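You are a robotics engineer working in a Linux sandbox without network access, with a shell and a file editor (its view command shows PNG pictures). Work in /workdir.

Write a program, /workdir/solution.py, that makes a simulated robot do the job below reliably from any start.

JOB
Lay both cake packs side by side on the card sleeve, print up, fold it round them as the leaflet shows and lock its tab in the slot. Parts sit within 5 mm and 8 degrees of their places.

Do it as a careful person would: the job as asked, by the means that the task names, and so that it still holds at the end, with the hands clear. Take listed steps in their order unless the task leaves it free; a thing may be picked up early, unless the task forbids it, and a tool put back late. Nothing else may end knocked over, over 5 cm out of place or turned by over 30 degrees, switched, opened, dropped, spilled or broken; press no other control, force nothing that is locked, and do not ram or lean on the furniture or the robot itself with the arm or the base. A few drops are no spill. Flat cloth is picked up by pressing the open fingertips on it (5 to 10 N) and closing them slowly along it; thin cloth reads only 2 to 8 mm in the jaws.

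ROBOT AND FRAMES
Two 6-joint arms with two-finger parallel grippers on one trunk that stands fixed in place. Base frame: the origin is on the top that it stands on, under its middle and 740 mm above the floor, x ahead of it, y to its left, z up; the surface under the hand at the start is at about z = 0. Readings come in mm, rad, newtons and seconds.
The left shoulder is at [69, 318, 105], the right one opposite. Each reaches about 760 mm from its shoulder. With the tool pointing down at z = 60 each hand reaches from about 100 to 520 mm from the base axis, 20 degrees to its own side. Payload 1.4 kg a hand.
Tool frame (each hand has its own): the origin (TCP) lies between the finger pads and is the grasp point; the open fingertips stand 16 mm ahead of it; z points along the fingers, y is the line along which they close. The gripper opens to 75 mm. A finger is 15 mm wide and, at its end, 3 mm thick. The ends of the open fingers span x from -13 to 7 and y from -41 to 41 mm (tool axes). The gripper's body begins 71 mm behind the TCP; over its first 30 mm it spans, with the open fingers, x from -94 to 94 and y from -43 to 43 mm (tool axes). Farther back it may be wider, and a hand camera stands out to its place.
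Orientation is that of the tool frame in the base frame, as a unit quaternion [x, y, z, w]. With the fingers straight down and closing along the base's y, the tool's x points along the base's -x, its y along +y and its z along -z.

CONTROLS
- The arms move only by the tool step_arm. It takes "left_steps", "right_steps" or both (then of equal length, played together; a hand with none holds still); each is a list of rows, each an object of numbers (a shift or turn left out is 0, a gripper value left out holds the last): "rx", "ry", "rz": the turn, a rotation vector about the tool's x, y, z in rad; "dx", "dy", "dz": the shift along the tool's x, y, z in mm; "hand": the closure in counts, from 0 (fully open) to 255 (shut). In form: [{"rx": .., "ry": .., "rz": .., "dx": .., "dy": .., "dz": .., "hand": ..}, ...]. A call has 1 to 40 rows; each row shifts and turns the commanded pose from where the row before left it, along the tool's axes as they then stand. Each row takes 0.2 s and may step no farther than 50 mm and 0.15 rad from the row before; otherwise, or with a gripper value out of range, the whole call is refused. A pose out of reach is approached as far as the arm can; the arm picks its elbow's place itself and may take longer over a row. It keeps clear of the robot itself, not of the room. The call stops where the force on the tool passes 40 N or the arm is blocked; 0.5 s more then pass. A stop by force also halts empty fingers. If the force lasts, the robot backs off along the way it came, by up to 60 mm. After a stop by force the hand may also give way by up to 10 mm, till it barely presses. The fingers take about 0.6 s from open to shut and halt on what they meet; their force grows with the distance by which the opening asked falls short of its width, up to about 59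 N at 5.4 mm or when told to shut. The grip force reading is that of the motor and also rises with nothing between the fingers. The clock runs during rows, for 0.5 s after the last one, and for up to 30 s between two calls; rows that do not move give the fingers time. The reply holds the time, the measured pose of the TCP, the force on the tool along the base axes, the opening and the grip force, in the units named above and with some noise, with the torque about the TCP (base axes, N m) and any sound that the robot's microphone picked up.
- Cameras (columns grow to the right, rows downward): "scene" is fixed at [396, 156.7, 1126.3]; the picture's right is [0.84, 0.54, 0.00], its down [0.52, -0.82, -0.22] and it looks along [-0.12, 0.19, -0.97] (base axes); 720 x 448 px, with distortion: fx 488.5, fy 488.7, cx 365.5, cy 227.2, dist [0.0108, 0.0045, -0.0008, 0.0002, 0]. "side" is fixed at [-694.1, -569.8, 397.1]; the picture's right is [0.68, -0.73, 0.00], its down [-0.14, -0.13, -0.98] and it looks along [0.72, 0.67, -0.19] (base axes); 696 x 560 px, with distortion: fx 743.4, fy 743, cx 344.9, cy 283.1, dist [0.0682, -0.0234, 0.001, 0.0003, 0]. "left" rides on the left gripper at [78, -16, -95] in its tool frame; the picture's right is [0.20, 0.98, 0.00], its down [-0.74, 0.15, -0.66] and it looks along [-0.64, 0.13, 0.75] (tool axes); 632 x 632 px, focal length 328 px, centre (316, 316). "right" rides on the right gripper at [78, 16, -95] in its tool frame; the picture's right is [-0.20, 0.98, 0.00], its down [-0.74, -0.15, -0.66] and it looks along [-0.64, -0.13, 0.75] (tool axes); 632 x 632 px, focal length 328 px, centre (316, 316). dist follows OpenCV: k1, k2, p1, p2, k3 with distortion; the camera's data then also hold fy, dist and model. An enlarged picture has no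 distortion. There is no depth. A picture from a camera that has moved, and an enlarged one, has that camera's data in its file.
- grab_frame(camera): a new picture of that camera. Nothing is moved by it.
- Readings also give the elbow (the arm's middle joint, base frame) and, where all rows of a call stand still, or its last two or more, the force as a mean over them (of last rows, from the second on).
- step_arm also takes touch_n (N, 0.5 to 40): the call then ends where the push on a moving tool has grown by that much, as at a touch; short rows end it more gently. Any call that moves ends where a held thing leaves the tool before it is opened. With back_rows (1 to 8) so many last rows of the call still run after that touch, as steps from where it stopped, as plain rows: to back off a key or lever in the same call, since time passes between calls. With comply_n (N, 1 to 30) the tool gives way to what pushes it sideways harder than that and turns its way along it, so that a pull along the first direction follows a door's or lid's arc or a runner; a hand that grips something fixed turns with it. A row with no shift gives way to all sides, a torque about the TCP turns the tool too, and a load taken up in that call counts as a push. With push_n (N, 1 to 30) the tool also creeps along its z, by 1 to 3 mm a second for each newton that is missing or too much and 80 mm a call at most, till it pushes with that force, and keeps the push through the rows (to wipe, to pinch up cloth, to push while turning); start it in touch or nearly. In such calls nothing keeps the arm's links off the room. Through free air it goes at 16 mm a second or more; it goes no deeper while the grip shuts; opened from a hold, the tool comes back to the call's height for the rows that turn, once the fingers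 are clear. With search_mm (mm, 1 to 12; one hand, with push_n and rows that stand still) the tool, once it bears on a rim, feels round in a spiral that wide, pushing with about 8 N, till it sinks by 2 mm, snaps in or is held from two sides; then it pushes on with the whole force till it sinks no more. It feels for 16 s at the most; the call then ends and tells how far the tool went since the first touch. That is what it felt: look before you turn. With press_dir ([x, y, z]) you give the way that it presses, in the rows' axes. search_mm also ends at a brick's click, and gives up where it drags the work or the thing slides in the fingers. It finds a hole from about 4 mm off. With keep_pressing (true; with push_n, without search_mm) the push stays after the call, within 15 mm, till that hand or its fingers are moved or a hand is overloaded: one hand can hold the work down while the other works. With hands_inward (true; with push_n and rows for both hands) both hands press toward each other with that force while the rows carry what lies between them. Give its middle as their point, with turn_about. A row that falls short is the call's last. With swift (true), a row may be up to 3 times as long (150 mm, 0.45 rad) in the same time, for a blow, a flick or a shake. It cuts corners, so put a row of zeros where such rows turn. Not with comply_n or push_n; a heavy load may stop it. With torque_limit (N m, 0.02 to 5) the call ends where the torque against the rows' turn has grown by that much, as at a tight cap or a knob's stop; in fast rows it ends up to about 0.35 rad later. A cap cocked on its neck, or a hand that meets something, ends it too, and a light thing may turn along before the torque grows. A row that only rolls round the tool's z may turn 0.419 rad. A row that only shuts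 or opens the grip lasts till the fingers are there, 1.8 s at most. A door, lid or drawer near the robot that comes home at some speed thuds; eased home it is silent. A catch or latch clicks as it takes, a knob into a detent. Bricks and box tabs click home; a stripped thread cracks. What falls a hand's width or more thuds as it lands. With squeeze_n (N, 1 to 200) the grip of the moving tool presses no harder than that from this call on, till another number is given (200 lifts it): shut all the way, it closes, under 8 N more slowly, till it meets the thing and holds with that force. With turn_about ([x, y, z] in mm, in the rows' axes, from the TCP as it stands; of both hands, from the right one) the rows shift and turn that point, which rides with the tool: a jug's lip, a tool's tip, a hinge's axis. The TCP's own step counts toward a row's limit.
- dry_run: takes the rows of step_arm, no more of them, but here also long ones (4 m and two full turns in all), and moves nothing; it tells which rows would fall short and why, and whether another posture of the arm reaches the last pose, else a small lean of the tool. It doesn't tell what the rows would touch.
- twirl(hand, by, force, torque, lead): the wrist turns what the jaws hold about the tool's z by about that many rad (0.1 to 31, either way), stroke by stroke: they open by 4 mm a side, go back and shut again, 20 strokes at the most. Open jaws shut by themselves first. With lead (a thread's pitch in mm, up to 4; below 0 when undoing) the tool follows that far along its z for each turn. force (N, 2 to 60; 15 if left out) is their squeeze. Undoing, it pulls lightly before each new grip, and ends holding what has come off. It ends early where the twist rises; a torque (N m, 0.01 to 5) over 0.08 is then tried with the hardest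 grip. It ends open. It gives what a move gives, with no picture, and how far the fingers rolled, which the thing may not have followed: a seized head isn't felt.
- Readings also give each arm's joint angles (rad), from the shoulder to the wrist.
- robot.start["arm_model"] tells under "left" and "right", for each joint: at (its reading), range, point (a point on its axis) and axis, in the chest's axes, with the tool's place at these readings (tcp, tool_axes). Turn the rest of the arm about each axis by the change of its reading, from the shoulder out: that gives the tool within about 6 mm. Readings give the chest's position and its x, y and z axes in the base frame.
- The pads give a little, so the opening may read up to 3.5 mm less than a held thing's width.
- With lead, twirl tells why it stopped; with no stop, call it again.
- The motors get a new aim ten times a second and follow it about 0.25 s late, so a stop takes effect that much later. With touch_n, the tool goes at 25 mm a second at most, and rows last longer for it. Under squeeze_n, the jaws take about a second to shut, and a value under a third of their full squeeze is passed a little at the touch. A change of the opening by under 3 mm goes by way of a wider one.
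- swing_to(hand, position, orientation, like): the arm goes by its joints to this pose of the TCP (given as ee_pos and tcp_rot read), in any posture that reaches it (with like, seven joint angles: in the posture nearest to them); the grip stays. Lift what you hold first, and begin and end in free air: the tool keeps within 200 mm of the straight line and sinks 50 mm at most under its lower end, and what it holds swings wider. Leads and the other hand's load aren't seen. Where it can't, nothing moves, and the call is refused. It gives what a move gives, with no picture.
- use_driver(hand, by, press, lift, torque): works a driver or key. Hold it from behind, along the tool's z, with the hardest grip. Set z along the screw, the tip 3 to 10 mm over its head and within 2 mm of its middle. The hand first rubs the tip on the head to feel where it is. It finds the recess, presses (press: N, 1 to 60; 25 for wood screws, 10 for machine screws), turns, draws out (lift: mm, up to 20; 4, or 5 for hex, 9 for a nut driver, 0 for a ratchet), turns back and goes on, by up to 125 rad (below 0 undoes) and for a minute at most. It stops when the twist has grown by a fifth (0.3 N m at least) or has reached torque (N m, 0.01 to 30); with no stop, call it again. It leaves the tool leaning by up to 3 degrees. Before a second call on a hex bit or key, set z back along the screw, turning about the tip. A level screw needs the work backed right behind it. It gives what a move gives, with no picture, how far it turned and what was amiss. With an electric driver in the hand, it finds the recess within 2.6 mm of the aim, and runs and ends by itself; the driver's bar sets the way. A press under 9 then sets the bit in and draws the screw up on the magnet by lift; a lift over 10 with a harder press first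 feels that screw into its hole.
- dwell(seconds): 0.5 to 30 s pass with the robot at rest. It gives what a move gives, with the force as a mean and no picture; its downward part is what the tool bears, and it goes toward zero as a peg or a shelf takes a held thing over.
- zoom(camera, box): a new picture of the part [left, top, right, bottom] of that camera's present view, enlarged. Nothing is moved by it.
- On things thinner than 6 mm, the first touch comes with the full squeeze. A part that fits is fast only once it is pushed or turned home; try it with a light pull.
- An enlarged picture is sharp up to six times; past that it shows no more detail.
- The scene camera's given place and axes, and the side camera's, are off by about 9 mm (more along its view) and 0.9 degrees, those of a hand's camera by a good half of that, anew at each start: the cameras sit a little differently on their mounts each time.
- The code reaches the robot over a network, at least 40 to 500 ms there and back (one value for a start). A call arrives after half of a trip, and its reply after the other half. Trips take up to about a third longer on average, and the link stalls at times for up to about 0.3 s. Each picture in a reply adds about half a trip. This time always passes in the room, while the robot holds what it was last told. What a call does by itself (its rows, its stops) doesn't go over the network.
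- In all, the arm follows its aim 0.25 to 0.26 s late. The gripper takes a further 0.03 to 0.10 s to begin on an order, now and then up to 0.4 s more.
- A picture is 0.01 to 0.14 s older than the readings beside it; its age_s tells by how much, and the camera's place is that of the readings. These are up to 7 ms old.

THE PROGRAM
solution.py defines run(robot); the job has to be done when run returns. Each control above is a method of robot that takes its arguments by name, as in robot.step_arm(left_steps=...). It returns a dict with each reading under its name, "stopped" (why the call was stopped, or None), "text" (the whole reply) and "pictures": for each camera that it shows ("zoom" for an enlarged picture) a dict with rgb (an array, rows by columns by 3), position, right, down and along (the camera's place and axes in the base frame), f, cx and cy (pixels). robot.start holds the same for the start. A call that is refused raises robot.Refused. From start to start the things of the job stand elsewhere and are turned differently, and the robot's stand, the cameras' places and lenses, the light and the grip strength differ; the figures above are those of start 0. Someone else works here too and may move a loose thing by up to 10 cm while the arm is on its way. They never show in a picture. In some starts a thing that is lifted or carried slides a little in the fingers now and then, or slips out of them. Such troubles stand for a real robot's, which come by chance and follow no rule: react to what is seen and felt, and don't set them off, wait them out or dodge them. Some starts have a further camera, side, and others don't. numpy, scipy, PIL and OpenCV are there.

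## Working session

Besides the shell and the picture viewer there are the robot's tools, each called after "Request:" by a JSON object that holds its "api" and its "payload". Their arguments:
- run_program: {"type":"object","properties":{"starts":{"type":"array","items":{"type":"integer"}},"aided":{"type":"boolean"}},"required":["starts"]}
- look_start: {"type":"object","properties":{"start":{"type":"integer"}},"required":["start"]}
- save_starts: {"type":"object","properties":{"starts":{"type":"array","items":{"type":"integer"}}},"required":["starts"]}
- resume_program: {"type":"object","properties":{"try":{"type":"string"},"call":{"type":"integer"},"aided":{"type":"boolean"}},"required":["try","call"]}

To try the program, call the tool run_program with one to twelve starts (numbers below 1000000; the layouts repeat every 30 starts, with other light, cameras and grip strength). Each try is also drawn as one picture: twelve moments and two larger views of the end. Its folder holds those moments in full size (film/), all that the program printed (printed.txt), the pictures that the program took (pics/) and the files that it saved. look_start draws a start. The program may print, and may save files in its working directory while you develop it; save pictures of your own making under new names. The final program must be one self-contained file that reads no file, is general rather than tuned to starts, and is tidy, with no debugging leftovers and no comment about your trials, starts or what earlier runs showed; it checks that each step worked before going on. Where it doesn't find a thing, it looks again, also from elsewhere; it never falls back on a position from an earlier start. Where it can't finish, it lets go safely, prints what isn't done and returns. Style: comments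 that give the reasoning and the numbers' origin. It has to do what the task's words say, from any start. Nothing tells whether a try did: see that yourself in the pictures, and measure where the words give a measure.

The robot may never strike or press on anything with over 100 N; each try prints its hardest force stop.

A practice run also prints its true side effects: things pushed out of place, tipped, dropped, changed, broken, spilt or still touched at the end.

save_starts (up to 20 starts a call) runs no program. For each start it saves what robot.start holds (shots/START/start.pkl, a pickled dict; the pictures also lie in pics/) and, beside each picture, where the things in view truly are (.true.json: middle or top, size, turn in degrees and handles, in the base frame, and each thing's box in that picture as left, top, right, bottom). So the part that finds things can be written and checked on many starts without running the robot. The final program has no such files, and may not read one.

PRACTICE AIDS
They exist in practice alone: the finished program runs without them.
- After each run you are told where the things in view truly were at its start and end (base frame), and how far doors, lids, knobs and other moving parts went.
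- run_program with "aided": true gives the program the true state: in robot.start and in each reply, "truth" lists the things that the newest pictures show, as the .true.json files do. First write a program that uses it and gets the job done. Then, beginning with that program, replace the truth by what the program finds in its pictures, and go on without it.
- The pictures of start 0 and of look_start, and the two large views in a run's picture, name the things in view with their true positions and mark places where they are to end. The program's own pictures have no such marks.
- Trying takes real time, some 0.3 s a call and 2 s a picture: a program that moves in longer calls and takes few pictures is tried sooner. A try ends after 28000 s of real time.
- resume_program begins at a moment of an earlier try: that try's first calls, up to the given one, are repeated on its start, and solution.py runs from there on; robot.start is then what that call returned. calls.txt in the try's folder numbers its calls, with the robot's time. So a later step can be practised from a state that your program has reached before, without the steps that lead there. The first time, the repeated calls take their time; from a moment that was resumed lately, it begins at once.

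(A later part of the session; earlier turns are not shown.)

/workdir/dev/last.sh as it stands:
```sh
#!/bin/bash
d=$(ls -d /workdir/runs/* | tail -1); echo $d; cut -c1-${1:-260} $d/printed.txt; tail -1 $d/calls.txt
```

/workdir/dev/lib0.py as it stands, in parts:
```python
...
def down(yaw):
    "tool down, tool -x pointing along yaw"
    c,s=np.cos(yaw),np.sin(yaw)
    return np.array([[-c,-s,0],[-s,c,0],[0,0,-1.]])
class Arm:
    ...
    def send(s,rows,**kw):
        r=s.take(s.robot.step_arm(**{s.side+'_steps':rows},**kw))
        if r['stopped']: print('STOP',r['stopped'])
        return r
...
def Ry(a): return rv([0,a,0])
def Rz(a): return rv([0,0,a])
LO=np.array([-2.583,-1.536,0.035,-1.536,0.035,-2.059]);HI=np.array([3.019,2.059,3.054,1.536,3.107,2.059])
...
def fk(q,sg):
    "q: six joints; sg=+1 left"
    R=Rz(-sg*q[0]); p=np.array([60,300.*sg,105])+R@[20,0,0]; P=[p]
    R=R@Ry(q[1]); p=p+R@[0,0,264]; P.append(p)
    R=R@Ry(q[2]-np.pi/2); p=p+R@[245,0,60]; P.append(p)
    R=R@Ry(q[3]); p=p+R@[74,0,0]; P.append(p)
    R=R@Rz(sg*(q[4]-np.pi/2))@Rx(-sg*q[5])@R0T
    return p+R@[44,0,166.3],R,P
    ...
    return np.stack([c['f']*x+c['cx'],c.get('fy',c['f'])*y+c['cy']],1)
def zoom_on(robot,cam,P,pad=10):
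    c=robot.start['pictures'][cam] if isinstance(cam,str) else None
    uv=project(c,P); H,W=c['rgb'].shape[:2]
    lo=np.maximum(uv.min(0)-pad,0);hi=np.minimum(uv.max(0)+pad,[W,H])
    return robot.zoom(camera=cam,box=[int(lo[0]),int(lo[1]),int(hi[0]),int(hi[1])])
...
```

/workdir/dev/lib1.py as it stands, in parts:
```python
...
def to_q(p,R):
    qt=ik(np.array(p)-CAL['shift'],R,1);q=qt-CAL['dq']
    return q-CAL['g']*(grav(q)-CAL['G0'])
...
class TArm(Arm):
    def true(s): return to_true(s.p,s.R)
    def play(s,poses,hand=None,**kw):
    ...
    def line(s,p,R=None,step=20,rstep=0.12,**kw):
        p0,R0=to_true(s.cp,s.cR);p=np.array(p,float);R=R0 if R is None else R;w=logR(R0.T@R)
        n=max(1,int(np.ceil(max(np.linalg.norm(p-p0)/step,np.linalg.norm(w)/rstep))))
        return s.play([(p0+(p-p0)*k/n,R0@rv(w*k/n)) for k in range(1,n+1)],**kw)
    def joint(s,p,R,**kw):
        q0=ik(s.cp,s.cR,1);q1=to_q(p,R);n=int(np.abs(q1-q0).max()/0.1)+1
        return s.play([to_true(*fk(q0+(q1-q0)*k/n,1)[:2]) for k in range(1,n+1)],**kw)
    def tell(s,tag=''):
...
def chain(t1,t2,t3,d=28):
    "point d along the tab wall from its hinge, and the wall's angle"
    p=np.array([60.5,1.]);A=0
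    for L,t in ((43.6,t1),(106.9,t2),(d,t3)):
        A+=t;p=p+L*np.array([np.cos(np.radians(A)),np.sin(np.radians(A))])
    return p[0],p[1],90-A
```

```bash
/workdir/dev/last.sh | head -12
```

```text
/workdir/runs/018_start29
 t 110.2 w 74.9 lag [-0.1  0.   0. ] sleeve [305.0, 367.0, 1.0] -122.0 t0 tip [ 0.2 -2.6 96.3] F [-1.1  0.8 -0.5] top=-0.1 tab=20.0 sid=0.1 P[31, -4, 22]90/0 P[-24, 0, 22]90/0 []
press t 114.7 w 74.9 lag [-0.8 -3.3  5.9] sleeve [305.0, 367.0, 1.0] -122.0 t0 tip [ 7.3  1.  41.2] F [ 0.4 -0.1  3.9] top=-0.1 tab=20.0 sid=0.1 P[31, -4, 22]90/0 P[-24, 0, 22]90/0 []
gap t 116.1 w 69.1 lag [-0.7 -3.   6. ] sleeve [305.0, 367.0, 1.0] -122.0 t0 tip [ 6.9  0.9 41.1] F [-0.7  0.4  6.7] top=-0.1 tab=20.0 sid=0.1 P[30, -5, 22]90/0 P[-22, 1, 22]91/0 []
up t 118.9 w 67.7 lag [-1.7 -2.4  0.3] sleeve [305.0, 367.0, 1.0] -122.0 t0 tip [ 7.  -0.2 70.5] F [ 0.6 -0.9  0.5] top=-0.1 tab=20.0 sid=0.1 P[30, -5, 22]90/0 P[-22, 1, 22]91/0 []
press t 127.8 w 67.7 lag [-0.7 -4.7  9.6] sleeve [305.0, 367.0, 1.0] -122.0 t0 tip [154.    1.6   1.8] F [-1.9  0.6  9.7] top=0.0 tab=20.0 sid=0.0 P[30, -5, 22]90/0 P[-22, 1, 22]91/0 []
1 t 129.7 w 67.7 lag [-16.7 -19.8   7.3] sleeve [313.0, 382.0, 1.0] -123.0 t0 tip [148.1   0.5   1.5] F [2.6 0.4 5.6] top=0.0 tab=20.0 sid=-0.0 P[29, -5, 22]90/0 P[-22, 0, 22]91/0 []
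2 t 131.7 w 67.7 lag [-18.5 -20.7   6.4] sleeve [333.0, 412.0, 1.0] -124.0 t0 tip [141.2   1.1   1. ] F [4.  0.4 6.1] top=0.0 tab=20.0 sid=-0.0 P[30, -4, 22]90/0 P[-21, 1, 22]90/0 []
3 t 133.5 w 67.7 lag [-18.  -21.4   5.9] sleeve [355.0, 442.0, 1.0] -125.0 t0 tip [133.6   0.9   0.3] F [ 3.1 -0.   5.2] top=0.0 tab=20.0 sid=-0.0 P[30, -5, 22]90/0 P[-21, 1, 22]90/0 []
up t 134.8 w 67.7 lag [-1.6 -6.4 -0.7] sleeve [356.0, 443.0, 1.0] -125.0 t0 tip [112.7   4.9  29.6] F [ 0.7 -0.6 -1.1] top=-0.0 tab=20.0 sid=0.0 P[30, -5, 22]90/0 P[-21, 1, 22]90/0 []
press t 139.1 w 67.7 lag [-0.1 -4.4  8.9] sleeve [356.0, 443.0, 1.0] -125.0 t0 tip [183.5   2.2   1.2] F [-1.4 -1.   7.9] top=-0.1 tab=20.0 sid=0.0 P[30, -5, 22]90/0 P[-21, 1, 22]90/0 []
1 t 141.4 w 67.0 lag [ 10.3 -15.5  11.3] sleeve [357.0, 446.0, 1.0] -135.0 t0 tip [184.7  -4.3   4.2] F [1.1 3.  9.8] top=-0.0 tab=20.0 sid=0.0 P[30, -5, 22]90/0 P[-21, 1, 22]90/0 []
```

```bash
cd /workdir; grep -n STOP runs/018_start29/printed.txt | cut -c1-250; cat runs/018_start29/calls.txt | tail -16
```

```text
80 125.9 s step_arm
81 127.8 s step_arm
82 129.7 s step_arm
83 131.7 s step_arm
84 133.5 s step_arm
85 134.8 s step_arm
86 136.5 s step_arm
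87 139.1 s step_arm
88 141.4 s step_arm
89 142.6 s step_arm
90 143.8 s step_arm
91 144.8 s step_arm
92 145.9 s step_arm
93 147.0 s step_arm
94 148.7 s step_arm
95 149.1 s grab_frame
```

View /workdir/runs/018_start29/film.png

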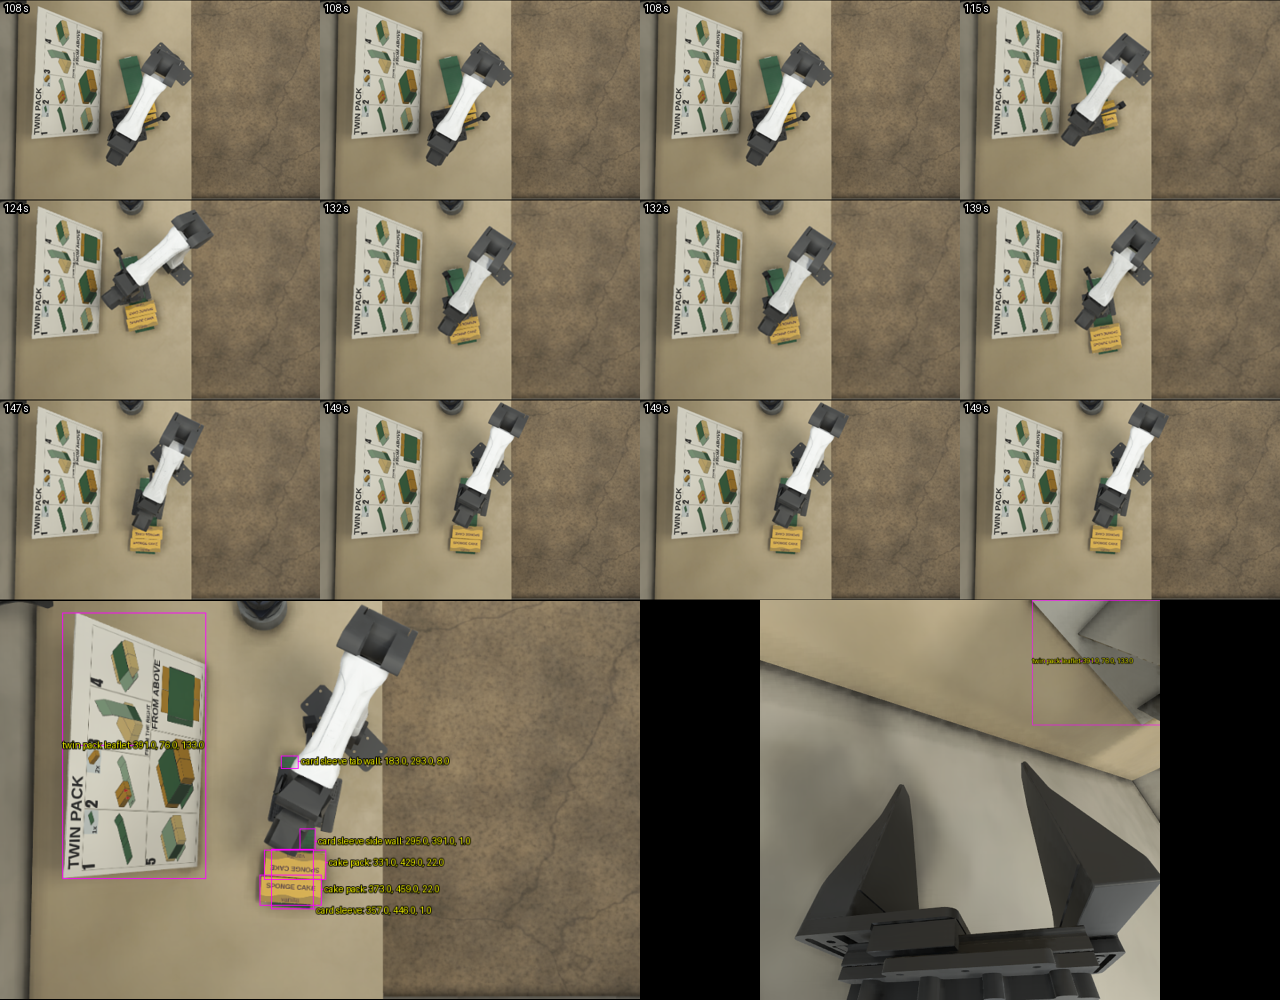

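```bash
cd /workdir; cat > dev/e12.py <<'EOF'
def run(robot):
    a=TArm(robot,'left');a.send([{}]);B=np.array([60,300,0.])
    az=0.3;u=np.array([np.cos(az),np.sin(az),0])
    for z in (12,60,120):
      for roll in (0,30,60,90,115,-30,-60,-90):
        R=down(az+np.radians(roll));p0=B+u*330+[0,0,z]
        rows=a.rows(a.cp,a.cR,p0,R,n=1)+a.rows(p0,R,p0-u*280,R,n=28)
        t=robot.dry_run(left_steps=rows)['text']
        print(z,roll,t[:330].replace('\n',' | '))
EOF
cat dev/lib0.py dev/lib1.py dev/e12.py > solution.py
```

```text
(no output)
```

Request:
{"api": "resume_program", "payload": {"try": "013_start29", "call": 71, "aided": true}}

```text
start 29: the program ran to its end; ended at 119 s after 25 calls; force stops 0; side effects: none; picture: runs/019_start29/film.png
truly, at the start (base frame, mm): card sleeve middle [228.0, 286.0, 1.0], turned -135.0 degrees; cake pack middle [390.0, 533.0, 20.0], turned 119.0 degrees; cake pack middle [517.0, 381.0, 20.0], turned 135.0 degrees; twin pack leaflet middle [391.0, 76.0, 133.0], turned -137.0 degrees; card sleeve side wall middle [170.0, 228.0, 1.0], turned to -0.0 degrees (shut 90.0, open 0.0)
truly, at the end (base frame, mm): card sleeve middle [305.0, 367.0, 1.0], turned -122.0 degrees; cake pack middle [285.0, 343.0, 22.0], turned -32.0 degrees; cake pack middle [318.0, 387.0, 22.0], turned 148.0 degrees; card sleeve side wall middle [262.0, 297.0, 1.0], turned to 0.1 degrees (shut 90.0, open 0.0); card sleeve top panel middle [222.0, 233.0, 1.0], turned to -0.1 degrees (shut 90.0, open 0.0); card sleeve tab wall middle [183.0, 171.0, 8.0], turned to 20.0 degrees (shut 90.0, open 0.0); twin pack leaflet middle [391.0, 76.0, 133.0], turned -137.0 degrees
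truly, parts that move: card sleeve side wall turns from 90 (shut) to 0 (open) degrees: -0 at the start, -0 to 0.1 on the way, 0.1 at the end; card sleeve top panel turns from 90 (shut) to 0 (open) degrees: -0.1 at the start, -0.1 to -0.1 on the way, -0.1 at the end; card sleeve tab wall turns from 90 (shut) to 0 (open) degrees: 20 at the start, 20 to 20 on the way, 20 at the end
hes the last pose from here)
60 90 left hand would fall short: row 22, 23, 24, 25, 26, 27, 28, 29 (row 22: the arm would meet the robot's body; short by 10.0 mm and 0.0 rad; no clear posture reaches the last pose from here)
60 115 left hand would fall short: row 20, 21, 22, 23, 24, 25, 26, 27, 28, 29 (row 20: the arm would meet the robot's body; short by 6.0 mm and 0.0 rad; no clear posture reaches the last pose from here)
60 -30 left hand would fall short: row 20, 21, 22, 23, 24, 25, 26, 27, 28, 29 (row 20: the arm would meet the robot's body; short by 4.0 mm and 0.0 rad; no clear posture reaches the last pose from here)
60 -60 left hand would fall short: row 23, 24, 25, 26, 27, 28, 29 (row 23: the arm would meet the robot's body; short by 9.0 mm and 0.0 rad; no clear posture reaches the last pose from here)
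60 -90 left hand would fall short: row 22, 23, 24, 25, 26, 27, 28, 29 (row 22: the arm would meet the robot's body; short by 8.0 mm and 0.0 rad; no clear posture reaches the last pose from here)
120 0 left hand would fall short: row 27, 28, 29 (row 27: the arm would meet the robot's body; short by 4.0 mm and 0.0 rad; no clear posture reaches the last pose from here)
120 30 left hand would fall short: row 26, 27, 28, 29 (row 26: the arm would meet the robot's body; short by 11.0 mm and 0.0 rad; no clear posture reaches the last pose from here)
120 60 left hand would fall short: row 24, 25, 26, 27, 28, 29 (row 24: the arm would meet the robot's body; short by 8.0 mm and 0.0 rad; no clear posture reaches the last pose from here)
120 90 left hand would fall short: row 24, 25, 26, 27, 28, 29 (row 24: the arm would meet the robot's body; short by 12.0 mm and 0.0 rad; no clear posture reaches the last pose from here)
120 115 left hand would fall short: row 23, 24, 25, 26, 27, 28, 29 (row 23: joint 4 at its end (1 is at the shoulder); short by 5.0 mm and 0.0 rad; no clear posture reaches the last pose from here)
120 -30 left hand would fall short: row 26, 27, 28, 29 (row 26: the arm would meet the robot's body; short by 7.0 mm and 0.0 rad; no clear posture reaches the last pose from here)
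120 -60 left hand would fall short: row 24, 25, 26, 27, 28, 29 (row 24: the arm would meet the robot's body; short by 8.0 mm and 0.0 rad; no clear posture reaches the last pose from here)
120 -90 left hand would fall short: row 24, 25, 26, 27, 28, 29 (row 24: the arm would meet the robot's body; short by 10.0 mm and 0.0 rad; no clear posture reaches the last pose from here)
```

```bash
/workdir/dev/last.sh 340 | head -20
```

```text
/workdir/runs/019_start29
12 0 left hand would fall short: row 18, 19, 20, 21, 22, 23, 24, 25, 26, 27, 28, 29 (row 18: the arm would meet the robot's body; short by 7.0 mm and 0.0 rad; no clear posture reaches the last pose from here)
12 30 left hand would fall short: row 24, 25, 26, 27, 28, 29 (row 24: the arm would meet the robot's body; short by 7.0 mm and 0.0 rad; no clear posture reaches the last pose from here)
12 60 left hand would fall short: row 23, 24, 25, 26, 27, 28, 29 (row 23: the arm would meet the robot's body; short by 10.0 mm and 0.0 rad; no clear posture reaches the last pose from here)
12 90 left hand would fall short: row 22, 23, 24, 25, 26, 27, 28, 29 (row 22: the arm would meet the robot's body; short by 10.0 mm and 0.0 rad; no clear posture reaches the last pose from here)
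12 115 left hand would fall short: row 20, 21, 22, 23, 24, 25, 26, 27, 28, 29 (row 20: the arm would meet the robot's body; short by 4.0 mm and 0.0 rad; no clear posture reaches the last pose from here)
12 -30 left hand would fall short: row 19, 20, 21, 22, 23, 24, 25, 26, 27, 28, 29 (row 19: the arm would meet the robot's body; short by 11.0 mm and 0.0 rad; no clear posture reaches the last pose from here)
12 -60 left hand would fall short: row 23, 24, 25, 26, 27, 28, 29 (row 23: the arm would meet the robot's body; short by 4.0 mm and 0.0 rad; no clear posture reaches the last pose from here)
12 -90 left hand would fall short: row 22, 23, 24, 25, 26, 27, 28, 29 (row 22: the arm would meet the robot's body; short by 6.0 mm and 0.0 rad; no clear posture reaches the last pose from here)
60 0 left hand would fall short: row 20, 21, 22, 23, 24, 25, 26, 27, 28, 29 (row 20: the arm would meet the robot's body; short by 4.0 mm and 0.0 rad; no clear posture reaches the last pose from here)
60 30 left hand would fall short: row 26, 27, 28, 29 (row 26: the arm would meet the robot's body; short by 11.0 mm and 0.0 rad; no clear posture reaches the last pose from here)
60 60 left hand would fall short: row 23, 24, 25, 26, 27, 28, 29 (row 23: the arm would meet the robot's body; short by 12.0 mm and 0.0 rad; no clear posture reaches the last pose from here)
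60 90 left hand would fall short: row 22, 23, 24, 25, 26, 27, 28, 29 (row 22: the arm would meet the robot's body; short by 10.0 mm and 0.0 rad; no clear posture reaches the last pose from here)
60 115 left hand would fall short: row 20, 21, 22, 23, 24, 25, 26, 27, 28, 29 (row 20: the arm would meet the robot's body; short by 6.0 mm and 0.0 rad; no clear posture reaches the last pose from here)
60 -30 left hand would fall short: row 20, 21, 22, 23, 24, 25, 26, 27, 28, 29 (row 20: the arm would meet the robot's body; short by 4.0 mm and 0.0 rad; no clear posture reaches the last pose from here)
60 -60 left hand would fall short: row 23, 24, 25, 26, 27, 28, 29 (row 23: the arm would meet the robot's body; short by 9.0 mm and 0.0 rad; no clear posture reaches the last pose from here)
60 -90 left hand would fall short: row 22, 23, 24, 25, 26, 27, 28, 29 (row 22: the arm would meet the robot's body; short by 8.0 mm and 0.0 rad; no clear posture reaches the last pose from here)
120 0 left hand would fall short: row 27, 28, 29 (row 27: the arm would meet the robot's body; short by 4.0 mm and 0.0 rad; no clear posture reaches the last pose from here)
120 30 left hand would fall short: row 26, 27, 28, 29 (row 26: the arm would meet the robot's body; short by 11.0 mm and 0.0 rad; no clear posture reaches the last pose from here)
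120 60 left hand would fall short: row 24, 25, 26, 27, 28, 29 (row 24: the arm would meet the robot's body; short by 8.0 mm and 0.0 rad; no clear posture reaches the last pose from here)
```

```bash
cd /workdir; cat > dev/e11.py <<'EOF'
def run(robot):
    a=TArm(robot,'left');a.send([{}]);a.tell();a.S0=a.S
    def at(S,y,x,z,off): return S+Rz(y)@[x,0,z+16],down(y+off)
    o=np.pi;x=135
    for n in range(2):
        S,Rs=a.S;y0=np.arctan2(Rs[1,0],Rs[0,0])%(2*np.pi);y1=np.radians(180 if n==0 else 122)
        if n: o=-np.pi*0.75
        a.joint(*at(S,y0,x,50,o));a.line(*at(S,y0,x,10,o),step=10);a.line(*at(S,y0,x,-4,o),step=4);a.tell('press')
        for k in range(1,4):
            a.play([at(S,y0+(y1-y0)*u,x,-4,o) for u in np.linspace(k-1,k,7)[1:]/3]);a.tell(k)
        a.line(*at(S,y1,x,50,o));a.tell('up')
    robot.grab_frame(camera='scene')
EOF
cat dev/lib0.py dev/lib1.py dev/e11.py > solution.py
```

```text
(no output)
```

Request:
{"api": "resume_program", "payload": {"try": "018_start29", "call": 85, "aided": true}}

```text
start 29: the program ran to its end; ended at 164 s after 16 calls; force stops 0; side effects: none; picture: runs/020_start29/film.png
truly, at the start (base frame, mm): card sleeve middle [228.0, 286.0, 1.0], turned -135.0 degrees; cake pack middle [390.0, 533.0, 20.0], turned 119.0 degrees; cake pack middle [517.0, 381.0, 20.0], turned 135.0 degrees; twin pack leaflet middle [391.0, 76.0, 133.0], turned -137.0 degrees; card sleeve side wall middle [170.0, 228.0, 1.0], turned to -0.0 degrees (shut 90.0, open 0.0)
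truly, at the end (base frame, mm): card sleeve middle [368.0, 489.0, 1.0], turned 175.0 degrees; cake pack middle [338.0, 496.0, 22.0], turned -95.0 degrees; cake pack middle [389.0, 486.0, 22.0], turned 85.0 degrees; card sleeve side wall middle [286.0, 497.0, 1.0], turned to 0.0 degrees (shut 90.0, open 0.0); card sleeve top panel middle [211.0, 504.0, 1.0], turned to 0.0 degrees (shut 90.0, open 0.0); card sleeve tab wall middle [138.0, 511.0, 8.0], turned to 19.9 degrees (shut 90.0, open 0.0); twin pack leaflet middle [391.0, 76.0, 133.0], turned -137.0 degrees
truly, parts that move: card sleeve side wall turns from 90 (shut) to 0 (open) degrees: -0 at the start, -0 to 0.1 on the way, 0 at the end; card sleeve top panel turns from 90 (shut) to 0 (open) degrees: -0.1 at the start, -0.1 to 0 on the way, 0 at the end; card sleeve tab wall turns from 90 (shut) to 0 (open) degrees: 20 at the start, 19.9 to 20 on the way, 19.9 at the end
 t 135.9 w 67.7 lag [0.4 0.2 0. ] sleeve [356.0, 443.0, 1.0] -125.0 t0 tip [112.2   5.   29.5] F [ 1.  -0.3 -0.3] top=-0.0 tab=20.0 sid=0.0 P[30, -5, 22]90/0 P[-21, 1, 22]90/0 []
press t 140.5 w 67.7 lag [-0.   2.5  5.1] sleeve [356.0, 443.0, 1.0] -125.0 t0 tip [132.9  -1.4   0.9] F [-1.1  1.8  3.8] top=-0.0 tab=20.0 sid=0.0 P[30, -5, 22]90/0 P[-21, 1, 22]90/0 []
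1 t 142.7 w 67.7 lag [ 7.  -0.3  4.6] sleeve [354.0, 448.0, 1.0] -133.0 t0 tip [130.3 -13.9   0.5] F [-1.4  1.7  3.1] top=-0.0 tab=20.0 sid=0.0 P[30, -5, 22]90/0 P[-21, 0, 22]91/0 []
2 t 144.7 w 67.7 lag [ 3.2 -2.8  3.9] sleeve [353.0, 448.0, 1.0] -133.0 t0 tip [119.9 -54.7   0.2] F [ 1.1 -0.2  2.3] top=-0.0 tab=20.0 sid=0.0 P[30, -5, 22]90/0 P[-21, 1, 22]90/0 []
3 t 146.8 w 67.3 lag [ -1.9 -12.4   3.7] sleeve [352.0, 450.0, 1.0] -136.0 t0 tip [109.4 -77.5   1.1] F [3.5 4.2 3.7] top=-0.0 tab=20.0 sid=0.0 P[30, -5, 22]90/0 P[-21, 1, 22]90/0 []
up t 148.3 w 67.7 lag [ 0.3  1.3 -0.6] sleeve [352.0, 450.0, 1.0] -136.0 t0 tip [ 97.9 -86.8  49.3] F [ 0.3  0.4 -0.6] top=-0.0 tab=20.0 sid=0.0 P[30, -5, 22]90/0 P[-21, 1, 22]90/0 []
press t 156.0 w 67.7 lag [0.5 2.8 5.5] sleeve [352.0, 450.0, 1.0] -136.0 t0 tip [132.6  -1.8   1.2] F [-0.9 -0.2  5.4] top=-0.0 tab=20.0 sid=0.0 P[30, -5, 22]90/0 P[-21, 1, 22]90/0 []
1 t 158.2 w 67.7 lag [ 0.8 -8.5  3. ] sleeve [348.0, 458.0, 1.0] -150.0 t0 tip [131.  -29.2  -0.2] F [3.  1.7 1.5] top=-0.0 tab=20.0 sid=0.0 P[30, -4, 22]90/0 P[-21, 1, 22]90/0 []
2 t 160.2 w 67.7 lag [ 0.6 -3.6  4.3] sleeve [356.0, 477.0, 1.0] -169.0 t0 tip [119.9 -48.2   0.5] F [1.6 1.3 2.1] top=-0.0 tab=19.9 sid=0.0 P[31, -5, 22]90/0 P[-20, 1, 22]90/0 []
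3 t 162.3 w 67.7 lag [-4.4 -1.   4.7] sleeve [368.0, 489.0, 1.0] 175.0 t0 tip [ 98.1 -66.2   0.9] F [ 1.   1.2 -0.2] top=0.0 tab=19.9 sid=0.0 P[30, -4, 22]90/0 P[-21, 1, 22]90/0 []
up t 163.7 w 67.7 lag [-1.8  0.7  1.3] sleeve [368.0, 489.0, 1.0] 175.0 t0 tip [ 95.7 -68.2  51.1] F [ 0.7  0.1 -2.1] top=0.0 tab=19.9 sid=0.0 P[30, -4, 22]90/0 P[-21, 1, 22]90/0 []
```

```bash
/workdir/dev/last.sh | sed -n '1,6p;$p'
```

```text
/workdir/runs/020_start29
 t 135.9 w 67.7 lag [0.4 0.2 0. ] sleeve [356.0, 443.0, 1.0] -125.0 t0 tip [112.2   5.   29.5] F [ 1.  -0.3 -0.3] top=-0.0 tab=20.0 sid=0.0 P[30, -5, 22]90/0 P[-21, 1, 22]90/0 []
press t 140.5 w 67.7 lag [-0.   2.5  5.1] sleeve [356.0, 443.0, 1.0] -125.0 t0 tip [132.9  -1.4   0.9] F [-1.1  1.8  3.8] top=-0.0 tab=20.0 sid=0.0 P[30, -5, 22]90/0 P[-21, 1, 22]90/0 []
1 t 142.7 w 67.7 lag [ 7.  -0.3  4.6] sleeve [354.0, 448.0, 1.0] -133.0 t0 tip [130.3 -13.9   0.5] F [-1.4  1.7  3.1] top=-0.0 tab=20.0 sid=0.0 P[30, -5, 22]90/0 P[-21, 0, 22]91/0 []
2 t 144.7 w 67.7 lag [ 3.2 -2.8  3.9] sleeve [353.0, 448.0, 1.0] -133.0 t0 tip [119.9 -54.7   0.2] F [ 1.1 -0.2  2.3] top=-0.0 tab=20.0 sid=0.0 P[30, -5, 22]90/0 P[-21, 1, 22]90/0 []
3 t 146.8 w 67.3 lag [ -1.9 -12.4   3.7] sleeve [352.0, 450.0, 1.0] -136.0 t0 tip [109.4 -77.5   1.1] F [3.5 4.2 3.7] top=-0.0 tab=20.0 sid=0.0 P[30, -5, 22]90/0 P[-21, 1, 22]90/0 []
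101 164.1 s grab_frame
```

```bash
cd /workdir; cat > dev/e13.py <<'EOF'
def run(robot):
    a=TArm(robot,'left');a.send([{'hand':255},{},{}]);a.tell()
    S,Rs=a.S;y0=np.arctan2(Rs[1,0],Rs[0,0])%(2*np.pi);y1=np.radians(128);C=S+Rs@[-22,0,0]
    def at(y,dy,z): return C+Rz(y)@[257,dy,z+16],down(y+np.pi*1.25)
    a.joint(*at(y0,60,50));a.line(*at(y0,60,3),step=8);a.tell('down')
    for k in range(1,4):
        a.play([at(y0+(y1-y0)*u,45,3) for u in np.linspace(k-1,k,7)[1:]/3]);a.tell(k)
    a.line(*at(y1,60,3));a.line(*at(y1,60,70));a.tell('up')
    robot.grab_frame(camera='scene')
EOF
cat dev/lib0.py dev/lib1.py dev/e13.py > solution.py
```

```text
(no output)
```

Request:
{"api": "resume_program", "payload": {"try": "020_start29", "call": 101, "aided": true}}

```text
start 29: the program ran to its end; ended at 181 s after 9 calls; force stops 0; side effects: none; picture: runs/021_start29/film.png
truly, at the start (base frame, mm): card sleeve middle [228.0, 286.0, 1.0], turned -135.0 degrees; cake pack middle [390.0, 533.0, 20.0], turned 119.0 degrees; cake pack middle [517.0, 381.0, 20.0], turned 135.0 degrees; twin pack leaflet middle [391.0, 76.0, 133.0], turned -137.0 degrees; card sleeve side wall middle [170.0, 228.0, 1.0], turned to -0.0 degrees (shut 90.0, open 0.0)
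truly, at the end (base frame, mm): card sleeve middle [382.0, 515.0, 1.0], turned 131.0 degrees; cake pack middle [365.0, 541.0, 22.0], turned -139.0 degrees; cake pack middle [395.0, 499.0, 22.0], turned 41.0 degrees; card sleeve tab wall middle [230.0, 689.0, 8.0], turned to 19.1 degrees (shut 90.0, open 0.0); card sleeve top panel middle [278.0, 634.0, 1.0], turned to -0.1 degrees (shut 90.0, open 0.0); card sleeve side wall middle [328.0, 577.0, 1.0], turned to 0.1 degrees (shut 90.0, open 0.0); twin pack leaflet middle [391.0, 76.0, 133.0], turned -137.0 degrees
truly, parts that move: card sleeve side wall turns from 90 (shut) to 0 (open) degrees: -0 at the start, -0 to 0.1 on the way, 0.1 at the end; card sleeve top panel turns from 90 (shut) to 0 (open) degrees: -0 at the start, -0.1 to -0 on the way, -0.1 at the end; card sleeve tab wall turns from 90 (shut) to 0 (open) degrees: 20 at the start, 19.1 to 20 on the way, 19.1 at the end
 t 166.2 w 0.0 lag [1.4 1.2 3.4] sleeve [368.0, 489.0, 1.0] 175.0 t0 tip [ 94.4 -69.7  54. ] F [0.2 0.1 0.5] top=0.0 tab=19.9 sid=0.0 P[30, -4, 22]90/0 P[-21, 1, 22]90/0 []
down t 171.6 w 0.0 lag [1.9 2.7 3. ] sleeve [368.0, 489.0, 1.0] 175.0 t0 tip [233.6  57.    5.9] F [-0.7 -0.7  0.3] top=0.0 tab=19.9 sid=0.0 P[30, -4, 22]90/0 P[-21, 1, 22]90/0 []
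1 t 173.6 w 0.0 lag [2.9 0.4 3.1] sleeve [371.0, 498.0, 1.0] 160.0 t0 tip [233.7  44.3   6. ] F [-0.2  1.6  0.1] top=-0.0 tab=19.4 sid=0.0 P[31, -5, 22]91/0 P[-20, 0, 22]91/0 []
2 t 175.7 w 0.0 lag [2.3 0.6 3.1] sleeve [375.0, 507.0, 1.0] 146.0 t0 tip [233.6  40.8   6.2] F [-0.4 -0.6 -0.4] top=-0.1 tab=19.4 sid=0.1 P[30, -5, 22]90/0 P[-21, 0, 22]90/0 []
3 t 177.8 w 0.0 lag [ 1.1 -0.4  4. ] sleeve [382.0, 515.0, 1.0] 131.0 t0 tip [232.   43.3   6.8] F [-0.4  2.2 -0.8] top=-0.1 tab=19.1 sid=0.1 P[31, -4, 22]90/0 P[-21, 1, 22]90/0 []
up t 180.6 w 0.0 lag [ 4.7 -1.1 -0. ] sleeve [382.0, 515.0, 1.0] 131.0 t0 tip [229.9  56.2  70. ] F [-0.5  0.6 -0.6] top=-0.1 tab=19.1 sid=0.1 P[31, -4, 22]90/0 P[-21, 1, 22]90/0 []
```

```bash
/workdir/dev/last.sh | tail -1
```

```text
110 181.0 s grab_frame
```

```bash
cd /workdir; cat >> dev/lib1.py <<'EOF'
def ppose(a,x,z,al,psi=45,fy=0,y=0,cam=1):
    rad=np.radians;t=np.array([np.cos(rad(al)),0,np.sin(rad(al))]);n=np.array([t[2],0,-t[0]])
    zt=-t;xt=np.array([0,cam,0.]);R=np.stack([xt,np.cross(zt,xt),zt],1)@Ry(-rad(psi))
    S,Rs=a.S0
    return S+Rs@(np.array([x,y,z])-R[:,2]*16-n*fy),Rs@R
def ch(t1,t2,t3,d=26):
    x,z,l=chain(t1,t2,t3,d);return x,z,90-l
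def look(robot,a,cam='side'):
    S,Rs=a.S;return zoom_on(robot,cam,np.array([S+Rs@[x,y,z] for x in(-120,200) for y in(-70,70) for z in (0,200)]))
EOF
sed -i 's/c=robot.start\[.pictures.\]\[cam\] if isinstance(cam,str) else None/c=CAMS.get(cam) or CAMS.setdefault(cam,robot.grab_frame(camera=cam)["pictures"][cam])/; s/^def zoom_on/CAMS={}\ndef zoom_on/' dev/lib0.py
cat > dev/e14.py <<'EOF'
def run(robot):
    a=TArm(robot,'left');a.send([{'hand':175},{},{}]);a.tell();a.S0=a.S;w=a.w
    a.joint(*ppose(a,275,50,42,fy=w/2));a.tell('over')
    a.line(*ppose(a,270,4,42,fy=w/2),step=10);a.tell('down')
    a.line(*ppose(a,234,4,42,fy=w/2),step=10);a.tell('in');robot.grab_frame(camera='left')
    a.line(*ppose(a,*ch(1,1,40,24)),hand=255,step=3,squeeze_n=200);a.send([{},{}]);a.tell('pinch');robot.grab_frame(camera='left')
    for t in range(10,56,5):
        a.line(*ppose(a,*ch(t,t,t+25,24)),step=8);a.tell(t)
        if t in(30,50): look(robot,a);robot.grab_frame(camera='left')
EOF
cat dev/lib0.py dev/lib1.py dev/e14.py > solution.py
```

```text
(no output)
```

Request:
{"api": "resume_program", "payload": {"try": "021_start29", "call": 110, "aided": true}}

```text
start 29: the program ran to its end; ended at 214 s after 23 calls; force stops 0; side effects: sleeve end is still touched; picture: runs/022_start29/film.png
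truly, at the start (base frame, mm): card sleeve middle [228.0, 286.0, 1.0], turned -135.0 degrees; cake pack middle [390.0, 533.0, 20.0], turned 119.0 degrees; cake pack middle [517.0, 381.0, 20.0], turned 135.0 degrees; twin pack leaflet middle [391.0, 76.0, 133.0], turned -137.0 degrees; card sleeve side wall middle [170.0, 228.0, 1.0], turned to -0.0 degrees (shut 90.0, open 0.0)
truly, at the end (base frame, mm): card sleeve middle [384.0, 518.0, 1.0], turned 131.0 degrees; cake pack middle [369.0, 543.0, 22.0], turned -139.0 degrees; cake pack middle [398.0, 502.0, 22.0], turned 41.0 degrees; card sleeve tab wall middle [355.0, 550.0, 146.0], turned to 83.3 degrees (shut 90.0, open 0.0); card sleeve top panel middle [336.0, 572.0, 94.0], turned to 34.7 degrees (shut 90.0, open 0.0); card sleeve side wall middle [338.0, 571.0, 21.0], turned to 63.8 degrees (shut 90.0, open 0.0); twin pack leaflet middle [391.0, 76.0, 133.0], turned -137.0 degrees
truly, parts that move: card sleeve side wall turns from 90 (shut) to 0 (open) degrees: -0 at the start, -0 to 63.8 on the way, 63.8 at the end; card sleeve top panel turns from 90 (shut) to 0 (open) degrees: 0 at the start, -0.1 to 34.7 on the way, 34.7 at the end; card sleeve tab wall turns from 90 (shut) to 0 (open) degrees: 19.9 at the start, 19.1 to 83.3 on the way, 83.3 at the end
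88.4 w 24.1 lag [-3.   3.6  5. ] sleeve [382.0, 515.0, 1.0] 131.0 t0 tip [266.7  -0.2  18.1] F [ 0.1 -0.9  0.4] top=-0.1 tab=19.1 sid=0.1 P[31, -4, 22]90/0 P[-21, 1, 22]90/0 []
in t 190.3 w 24.1 lag [-3.4  4.1  1.3] sleeve [382.0, 514.0, 1.0] 131.0 t0 tip [232.1  -0.9  14.5] F [-2.   0.8  0.4] top=0.2 tab=21.3 sid=0.1 P[30, -5, 22]90/0 P[-21, 1, 22]90/0 []
pinch t 193.8 w 1.1 lag [-0.9  1.6 -1.3] sleeve [380.0, 515.0, 1.0] 131.0 t0 tip [229.4  -1.9  20.4] F [ 0.3 -0.1 -0.8] top=1.7 tab=39.2 sid=0.1 P[27, -5, 22]90/0 P[-22, 1, 22]90/0 []
10 t 196.6 w 1.1 lag [-1.6  1.3  0.6] sleeve [380.0, 515.0, 1.0] 131.0 t0 tip [218.3  -1.3  65.8] F [ 0.7 -0.4 -0.3] top=9.0 tab=34.3 sid=10.4 P[29, -5, 22]90/0 P[-22, 1, 22]90/0 []
15 t 198.3 w 1.1 lag [-1.9  0.8 -0.2] sleeve [380.0, 515.0, 1.0] 131.0 t0 tip [203.7  -0.7  88.8] F [ 1.6 -1.  -0.5] top=13.1 tab=39.8 sid=15.4 P[29, -5, 22]90/0 P[-21, 0, 22]90/0 []
20 t 200.0 w 1.1 lag [-2.4  1.8  1. ] sleeve [380.0, 516.0, 1.0] 131.0 t0 tip [185.8  -0.3 110.1] F [ 0.3 -1.  -0.5] top=15.2 tab=45.6 sid=22.7 P[28, -6, 22]90/0 P[-22, 1, 22]89/0 []
25 t 201.7 w 1.1 lag [-3.   1.   0.6] sleeve [380.0, 516.0, 1.0] 131.0 t0 tip [164.5   0.9 125.9] F [ 1.5 -0.5  0.7] top=20.3 tab=51.3 sid=27.2 P[28, -6, 22]90/0 P[-22, 1, 22]89/0 []
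30 t 203.4 w 1.1 lag [-3.5  2.4 -0.1] sleeve [381.0, 516.0, 1.0] 131.0 t0 tip [143.6   1.2 137. ] F [ 0.7  1.  -1. ] top=27.2 tab=56.6 sid=30.2 P[29, -5, 22]90/0 P[-21, 0, 22]90/0 []
35 t 206.7 w 1.1 lag [-1.4  1.3  2.6] sleeve [382.0, 517.0, 1.0] 131.0 t0 tip [117.3   1.8 147.3] F [ 0.4 -0.1  0.4] top=30.2 tab=60.9 sid=37.9 P[29, -5, 22]90/0 P[-22, 1, 22]89/0 []
40 t 208.4 w 1.1 lag [-1.2  2.   3.2] sleeve [383.0, 517.0, 1.0] 131.0 t0 tip [ 94.    1.9 151.1] F [0.7 1.  1.8] top=32.0 tab=67.2 sid=44.9 P[29, -5, 22]90/0 P[-21, 0, 22]90/0 []
45 t 210.1 w 1.1 lag [-1.6  2.2  3.2] sleeve [383.0, 517.0, 1.0] 131.0 t0 tip [ 70.3   2.  149.8] F [-0.6 -0.8  1.2] top=34.3 tab=73.3 sid=51.3 P[29, -5, 22]90/0 P[-21, 0, 22]89/0 []
50 t 211.7 w 1.1 lag [-0.9  2.8  2.2] sleeve [384.0, 519.0, 1.0] 131.0 t0 tip [ 47.    3.2 143.7] F [0.3 0.2 0.1] top=34.2 tab=80.5 sid=59.7 P[28, -4, 22]90/0 P[-22, 1, 22]90/0 []
LIMIT [-0.14  0.47  2.49 -1.78  2.98 -1.86] [359.66 523.46 134.95]
LIMIT [-0.12  0.64  2.44 -2.14  2.96 -2.16] [364.17 518.27 131.04]
55 t 214.3 w 1.1 lag [-4.8  8.6 12.9] sleeve [384.0, 519.0, 1.0] 131.0 t1 tip [ 35.4   3.4 137.8] F [ 0.2 -0.5  0.1] top=34.7 tab=83.3 sid=63.8 P[28, -4, 22]90/1 P[-22, 1, 22]90/1 []
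```

```bash
/workdir/dev/last.sh | sed -n '1,6p;$p'
```

```text
/workdir/runs/022_start29
 t 182.8 w 24.1 lag [ 0.2 -0.2  1.2] sleeve [382.0, 515.0, 1.0] 131.0 t0 tip [230.3  55.8  72.1] F [0.3 0.7 0. ] top=-0.1 tab=19.1 sid=0.1 P[31, -4, 22]90/0 P[-21, 1, 22]90/0 []
over t 186.5 w 24.1 lag [-2.2  1.   5.4] sleeve [382.0, 515.0, 1.0] 131.0 t0 tip [269.2   0.8  64.7] F [ 3.2 -1.6 -0.7] top=-0.1 tab=19.1 sid=0.1 P[31, -4, 22]90/0 P[-21, 1, 22]90/0 []
down t 188.4 w 24.1 lag [-3.   3.6  5. ] sleeve [382.0, 515.0, 1.0] 131.0 t0 tip [266.7  -0.2  18.1] F [ 0.1 -0.9  0.4] top=-0.1 tab=19.1 sid=0.1 P[31, -4, 22]90/0 P[-21, 1, 22]90/0 []
in t 190.3 w 24.1 lag [-3.4  4.1  1.3] sleeve [382.0, 514.0, 1.0] 131.0 t0 tip [232.1  -0.9  14.5] F [-2.   0.8  0.4] top=0.2 tab=21.3 sid=0.1 P[30, -5, 22]90/0 P[-21, 1, 22]90/0 []
pinch t 193.8 w 1.1 lag [-0.9  1.6 -1.3] sleeve [380.0, 515.0, 1.0] 131.0 t0 tip [229.4  -1.9  20.4] F [ 0.3 -0.1 -0.8] top=1.7 tab=39.2 sid=0.1 P[27, -5, 22]90/0 P[-22, 1, 22]90/0 []
133 214.3 s step_arm
```

```bash
cd /workdir; grep -n . runs/022_start29/calls.txt | sed -n '111,134p' | tr '\n' ' '; cat >> dev/lib1.py <<'EOF'
def glide(a,w0,w1,step=6,astep=6,**kw):
    "w: x,z,alpha,width,psi,side(+1 outer tip, -1 inner tip),y"
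    w0,w1=np.array(w0,float),np.array(w1,float);d=np.abs(w1-w0)
    n=int(np.ceil(max(np.hypot(d[0],d[1])/step,d[2]/astep,d[4]/astep,d[3]/10,1)))
    rows=[];cp,cR=a.cp,a.cR;last=w0[3]
    for k in range(1,n+1):
        x,z,al,w,psi,sd,y=w0+(w1-w0)*k/n
        q=to_q(*ppose(a,x,z,al,psi,fy=sd*max(w,0)/2,y=y))
        if min((q-LO).min(),(HI-q).min())<0.01: print('LIMIT',q)
        p,R=fk(q,1)[:2];r=a.rows(cp,cR,p,R,48,0.145);cp,cR=p,R
        if abs(w-last)>3.2 or (k==n and w!=last): r[0]['hand']=int(np.clip(255-w*3.4,0,255));last=w
        rows+=r
    r=a.send(rows,**kw);a.cp,a.cR=cp,cR
    return w1
def tips(a):
    p,R=a.true();S,Rs=a.S;o=sorted([Rs.T@(p+R@[0,s*a.w/2,16]-S) for s in(-1,1)],key=lambda v:v[0]+0.3*v[2])
    return f"B{o[0].round(1)} A{o[1].round(1)}"
def tell2(a,tag=''):
    import io,contextlib
    f=io.StringIO()
    with contextlib.redirect_stdout(f): a.tell(tag)
    s=f.getvalue();i=s.index('tip');j=s.index(' F ')
    print(s[:i].replace('sleeve ','')+tips(a)+s[j:],end='')
EOF
cat > dev/e15.py <<'EOF'
def run(robot):
    a=TArm(robot,'left');a.send([{}]);a.tell();a.S0=a.S
    w=(*ch(51,34,75,24),0,45,1,0)
    for t in [(60,42,58),(68,50,42),(75,55,30)]:
        w=glide(a,w,(*ch(*t,24),0,45,1,0));tell2(a,t)
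    for t,al,wd in [((77,58,35),150,30),((80,65,42),130,50),((85,75,45),110,50),((90,85,45),95,50),((92,92,45),95,50),((92,92,55),95,50),((92,92,55),100,0),((92,92,60),120,0)]:
        w=glide(a,w,(*ch(*t,24)[:2],al,wd,45,1,0));tell2(a,t)
    look(robot,a);robot.grab_frame(camera='left')
    for t,d in [(70,27),(80,30),(90,33),(100,36),(110,39)]:
        w=glide(a,w,(*ch(92,92,t,d)[:2],120,0,45,1,0),step=3);tell2(a,t)
    look(robot,a);robot.grab_frame(camera='left')
    w=glide(a,w,(-90,40,120,0,45,1,0));tell2(a,'off')
EOF
cat dev/lib0.py dev/lib1.py dev/e15.py > solution.py
```

```text
111:111 182.8 s step_arm 112:112 186.5 s step_arm 113:113 188.4 s step_arm 114:114 190.3 s step_arm 115:115 190.7 s grab_frame 116:116 192.5 s step_arm 117:117 193.8 s step_arm 118:118 194.3 s grab_frame 119:119 196.6 s step_arm 120:120 198.3 s step_arm 121:121 200.0 s step_arm 122:122 201.7 s step_arm 123:123 203.4 s step_arm 124:124 203.8 s grab_frame 125:125 204.3 s zoom 126:126 204.8 s grab_frame 127:127 206.7 s step_arm 128:128 208.4 s step_arm 129:129 210.1 s step_arm 130:130 211.7 s step_arm 131:131 212.1 s zoom 132:132 212.6 s grab_frame 133:133 214.3 s step_arm 
```

Request:
{"api": "resume_program", "payload": {"try": "022_start29", "call": 129, "aided": true}}

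```text
start 29: the program ran to its end; ended at 245 s after 23 calls; force stops 0; side effects: none; picture: runs/023_start29/film.png
truly, at the start (base frame, mm): card sleeve middle [228.0, 286.0, 1.0], turned -135.0 degrees; cake pack middle [390.0, 533.0, 20.0], turned 119.0 degrees; cake pack middle [517.0, 381.0, 20.0], turned 135.0 degrees; twin pack leaflet middle [391.0, 76.0, 133.0], turned -137.0 degrees; card sleeve side wall middle [170.0, 228.0, 1.0], turned to -0.0 degrees (shut 90.0, open 0.0)
truly, at the end (base frame, mm): card sleeve middle [378.0, 527.0, 1.0], turned 131.0 degrees; cake pack middle [361.0, 554.0, 22.0], turned -139.0 degrees; cake pack middle [390.0, 513.0, 22.0], turned 41.0 degrees; card sleeve side wall middle [326.0, 587.0, 12.0], turned to 31.7 degrees (shut 90.0, open 0.0); card sleeve top panel middle [308.0, 607.0, 77.0], turned to 49.5 degrees (shut 90.0, open 0.0); card sleeve tab wall middle [310.0, 605.0, 148.0], turned to 39.3 degrees (shut 90.0, open 0.0); twin pack leaflet middle [391.0, 76.0, 133.0], turned -137.0 degrees
truly, parts that move: card sleeve side wall turns from 90 (shut) to 0 (open) degrees: -0 at the start, -0 to 69.8 on the way, 31.7 at the end; card sleeve tab wall turns from 90 (shut) to 0 (open) degrees: 19.1 at the start, 19.1 to 73.3 on the way, 39.3 at the end; card sleeve top panel turns from 90 (shut) to 0 (open) degrees: -0.1 at the start, -0.1 to 99.1 on the way, 49.5 at the end
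2.8  -0.1 101.5] F [ 0.2 -0.1  0.2] top=76.6 tab=48.8 sid=67.6 P[28, -4, 22]90/0 P[-22, 1, 22]90/0 []
(85, 75, 45) t 222.8 w 50.0 lag [ 1.6 -0.9 -0. ] [385.0, 518.0, 1.0] 131.0 t0 B[-105.4    1.1   53.4] A[-58.8   1.3  71.4] F [-1.2 -1.4  1.2] top=90.6 tab=48.7 sid=66.4 P[28, -4, 22]90/0 P[-22, 1, 22]90/0 []
(90, 85, 45) t 224.9 w 50.0 lag [ 1.2  1.2 -0.9] [385.0, 518.0, 1.0] 131.0 t0 B[-113.3    0.2   32.9] A[-63.5   0.4  37.8] F [-1.8 -1.9  0.8] top=99.1 tab=47.4 sid=56.6 P[29, -5, 22]90/0 P[-22, 1, 22]90/0 []
(92, 92, 45) t 226.6 w 50.0 lag [0.9 0.7 0.2] [385.0, 518.0, 1.0] 131.0 t0 B[-112.4    0.5   14.5] A[-62.6   0.8  19.4] F [-1.  -0.3  1.3] top=50.8 tab=39.3 sid=31.9 P[29, -5, 22]90/0 P[-22, 1, 22]90/0 []
(92, 92, 55) t 227.7 w 50.0 lag [ 0.3  1.1 -0.1] [385.0, 518.0, 1.0] 131.0 t0 B[-108.4    0.9   11.8] A[-58.6   1.2  16.5] F [-0.3 -0.5  1.7] top=50.8 tab=39.3 sid=31.9 P[29, -5, 22]90/0 P[-22, 1, 22]90/0 []
(92, 92, 55) t 229.6 w 0.0 lag [ 2.5  0.1 -1.2] [385.0, 518.0, 1.0] 131.0 t0 B[-60.8   0.   15.2] A[-60.8   0.   15.2] F [ 0.4  2.2 -0.4] top=50.8 tab=39.3 sid=31.9 P[29, -5, 22]90/0 P[-22, 1, 22]90/0 []
(92, 92, 60) t 231.2 w 0.0 lag [-0.4  1.2 -1.2] [385.0, 518.0, 1.0] 131.0 t0 B[-56.3   1.6  14.3] A[-56.3   1.6  14.3] F [ 1.3  1.  -0.5] top=50.8 tab=39.3 sid=31.9 P[29, -5, 22]90/0 P[-22, 1, 22]90/0 []
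70 t 234.2 w 0.0 lag [1.3 0.9 2.1] [385.0, 518.0, 1.0] 131.0 t0 B[-54.6   0.3  13.3] A[-54.6   0.3  13.3] F [ 0.9 -0.4  0.4] top=50.8 tab=39.3 sid=31.9 P[29, -5, 22]90/0 P[-22, 1, 22]90/0 []
80 t 235.5 w 0.0 lag [1.5 0.5 2.8] [385.0, 518.0, 1.0] 131.0 t0 B[-50.7   0.3  10.2] A[-50.7   0.3  10.2] F [-0.1 -0.9  0.2] top=50.7 tab=39.3 sid=31.9 P[29, -5, 22]90/0 P[-22, 1, 22]90/0 []
90 t 237.0 w 0.0 lag [ 5.1 -0.8  3.3] [384.0, 519.0, 1.0] 132.0 t0 B[-50.2  -0.9   7.5] A[-50.2  -0.9   7.5] F [-0.6 -0.  -0.1] top=50.7 tab=39.3 sid=31.9 P[29, -6, 22]89/0 P[-21, 0, 22]89/0 []
100 t 238.4 w 0.0 lag [ 6.1 -1.1  2. ] [381.0, 523.0, 1.0] 131.0 t0 B[-49.6  -2.    4.2] A[-49.6  -2.    4.2] F [-0.4 -1.   0. ] top=50.0 tab=39.3 sid=31.7 P[29, -5, 22]90/0 P[-21, 0, 22]90/0 []
110 t 239.9 w 0.0 lag [ 5.8 -1.3  0.9] [378.0, 527.0, 1.0] 131.0 t0 B[-47.3  -1.3   2.3] A[-47.3  -1.3   2.3] F [-1.2 -0.2  1.2] top=49.5 tab=39.3 sid=31.7 P[31, -6, 22]90/0 P[-18, 0, 22]90/0 []
off t 244.4 w 0.0 lag [-0.1  1.1 -1.9] [378.0, 527.0, 1.0] 131.0 t0 B[-99.8   2.1  38.1] A[-99.8   2.1  38.1] F [ 0.5  0.3 -0.7] top=49.5 tab=39.3 sid=31.7 P[32, -5, 22]90/0 P[-18, 0, 22]90/0 []
```

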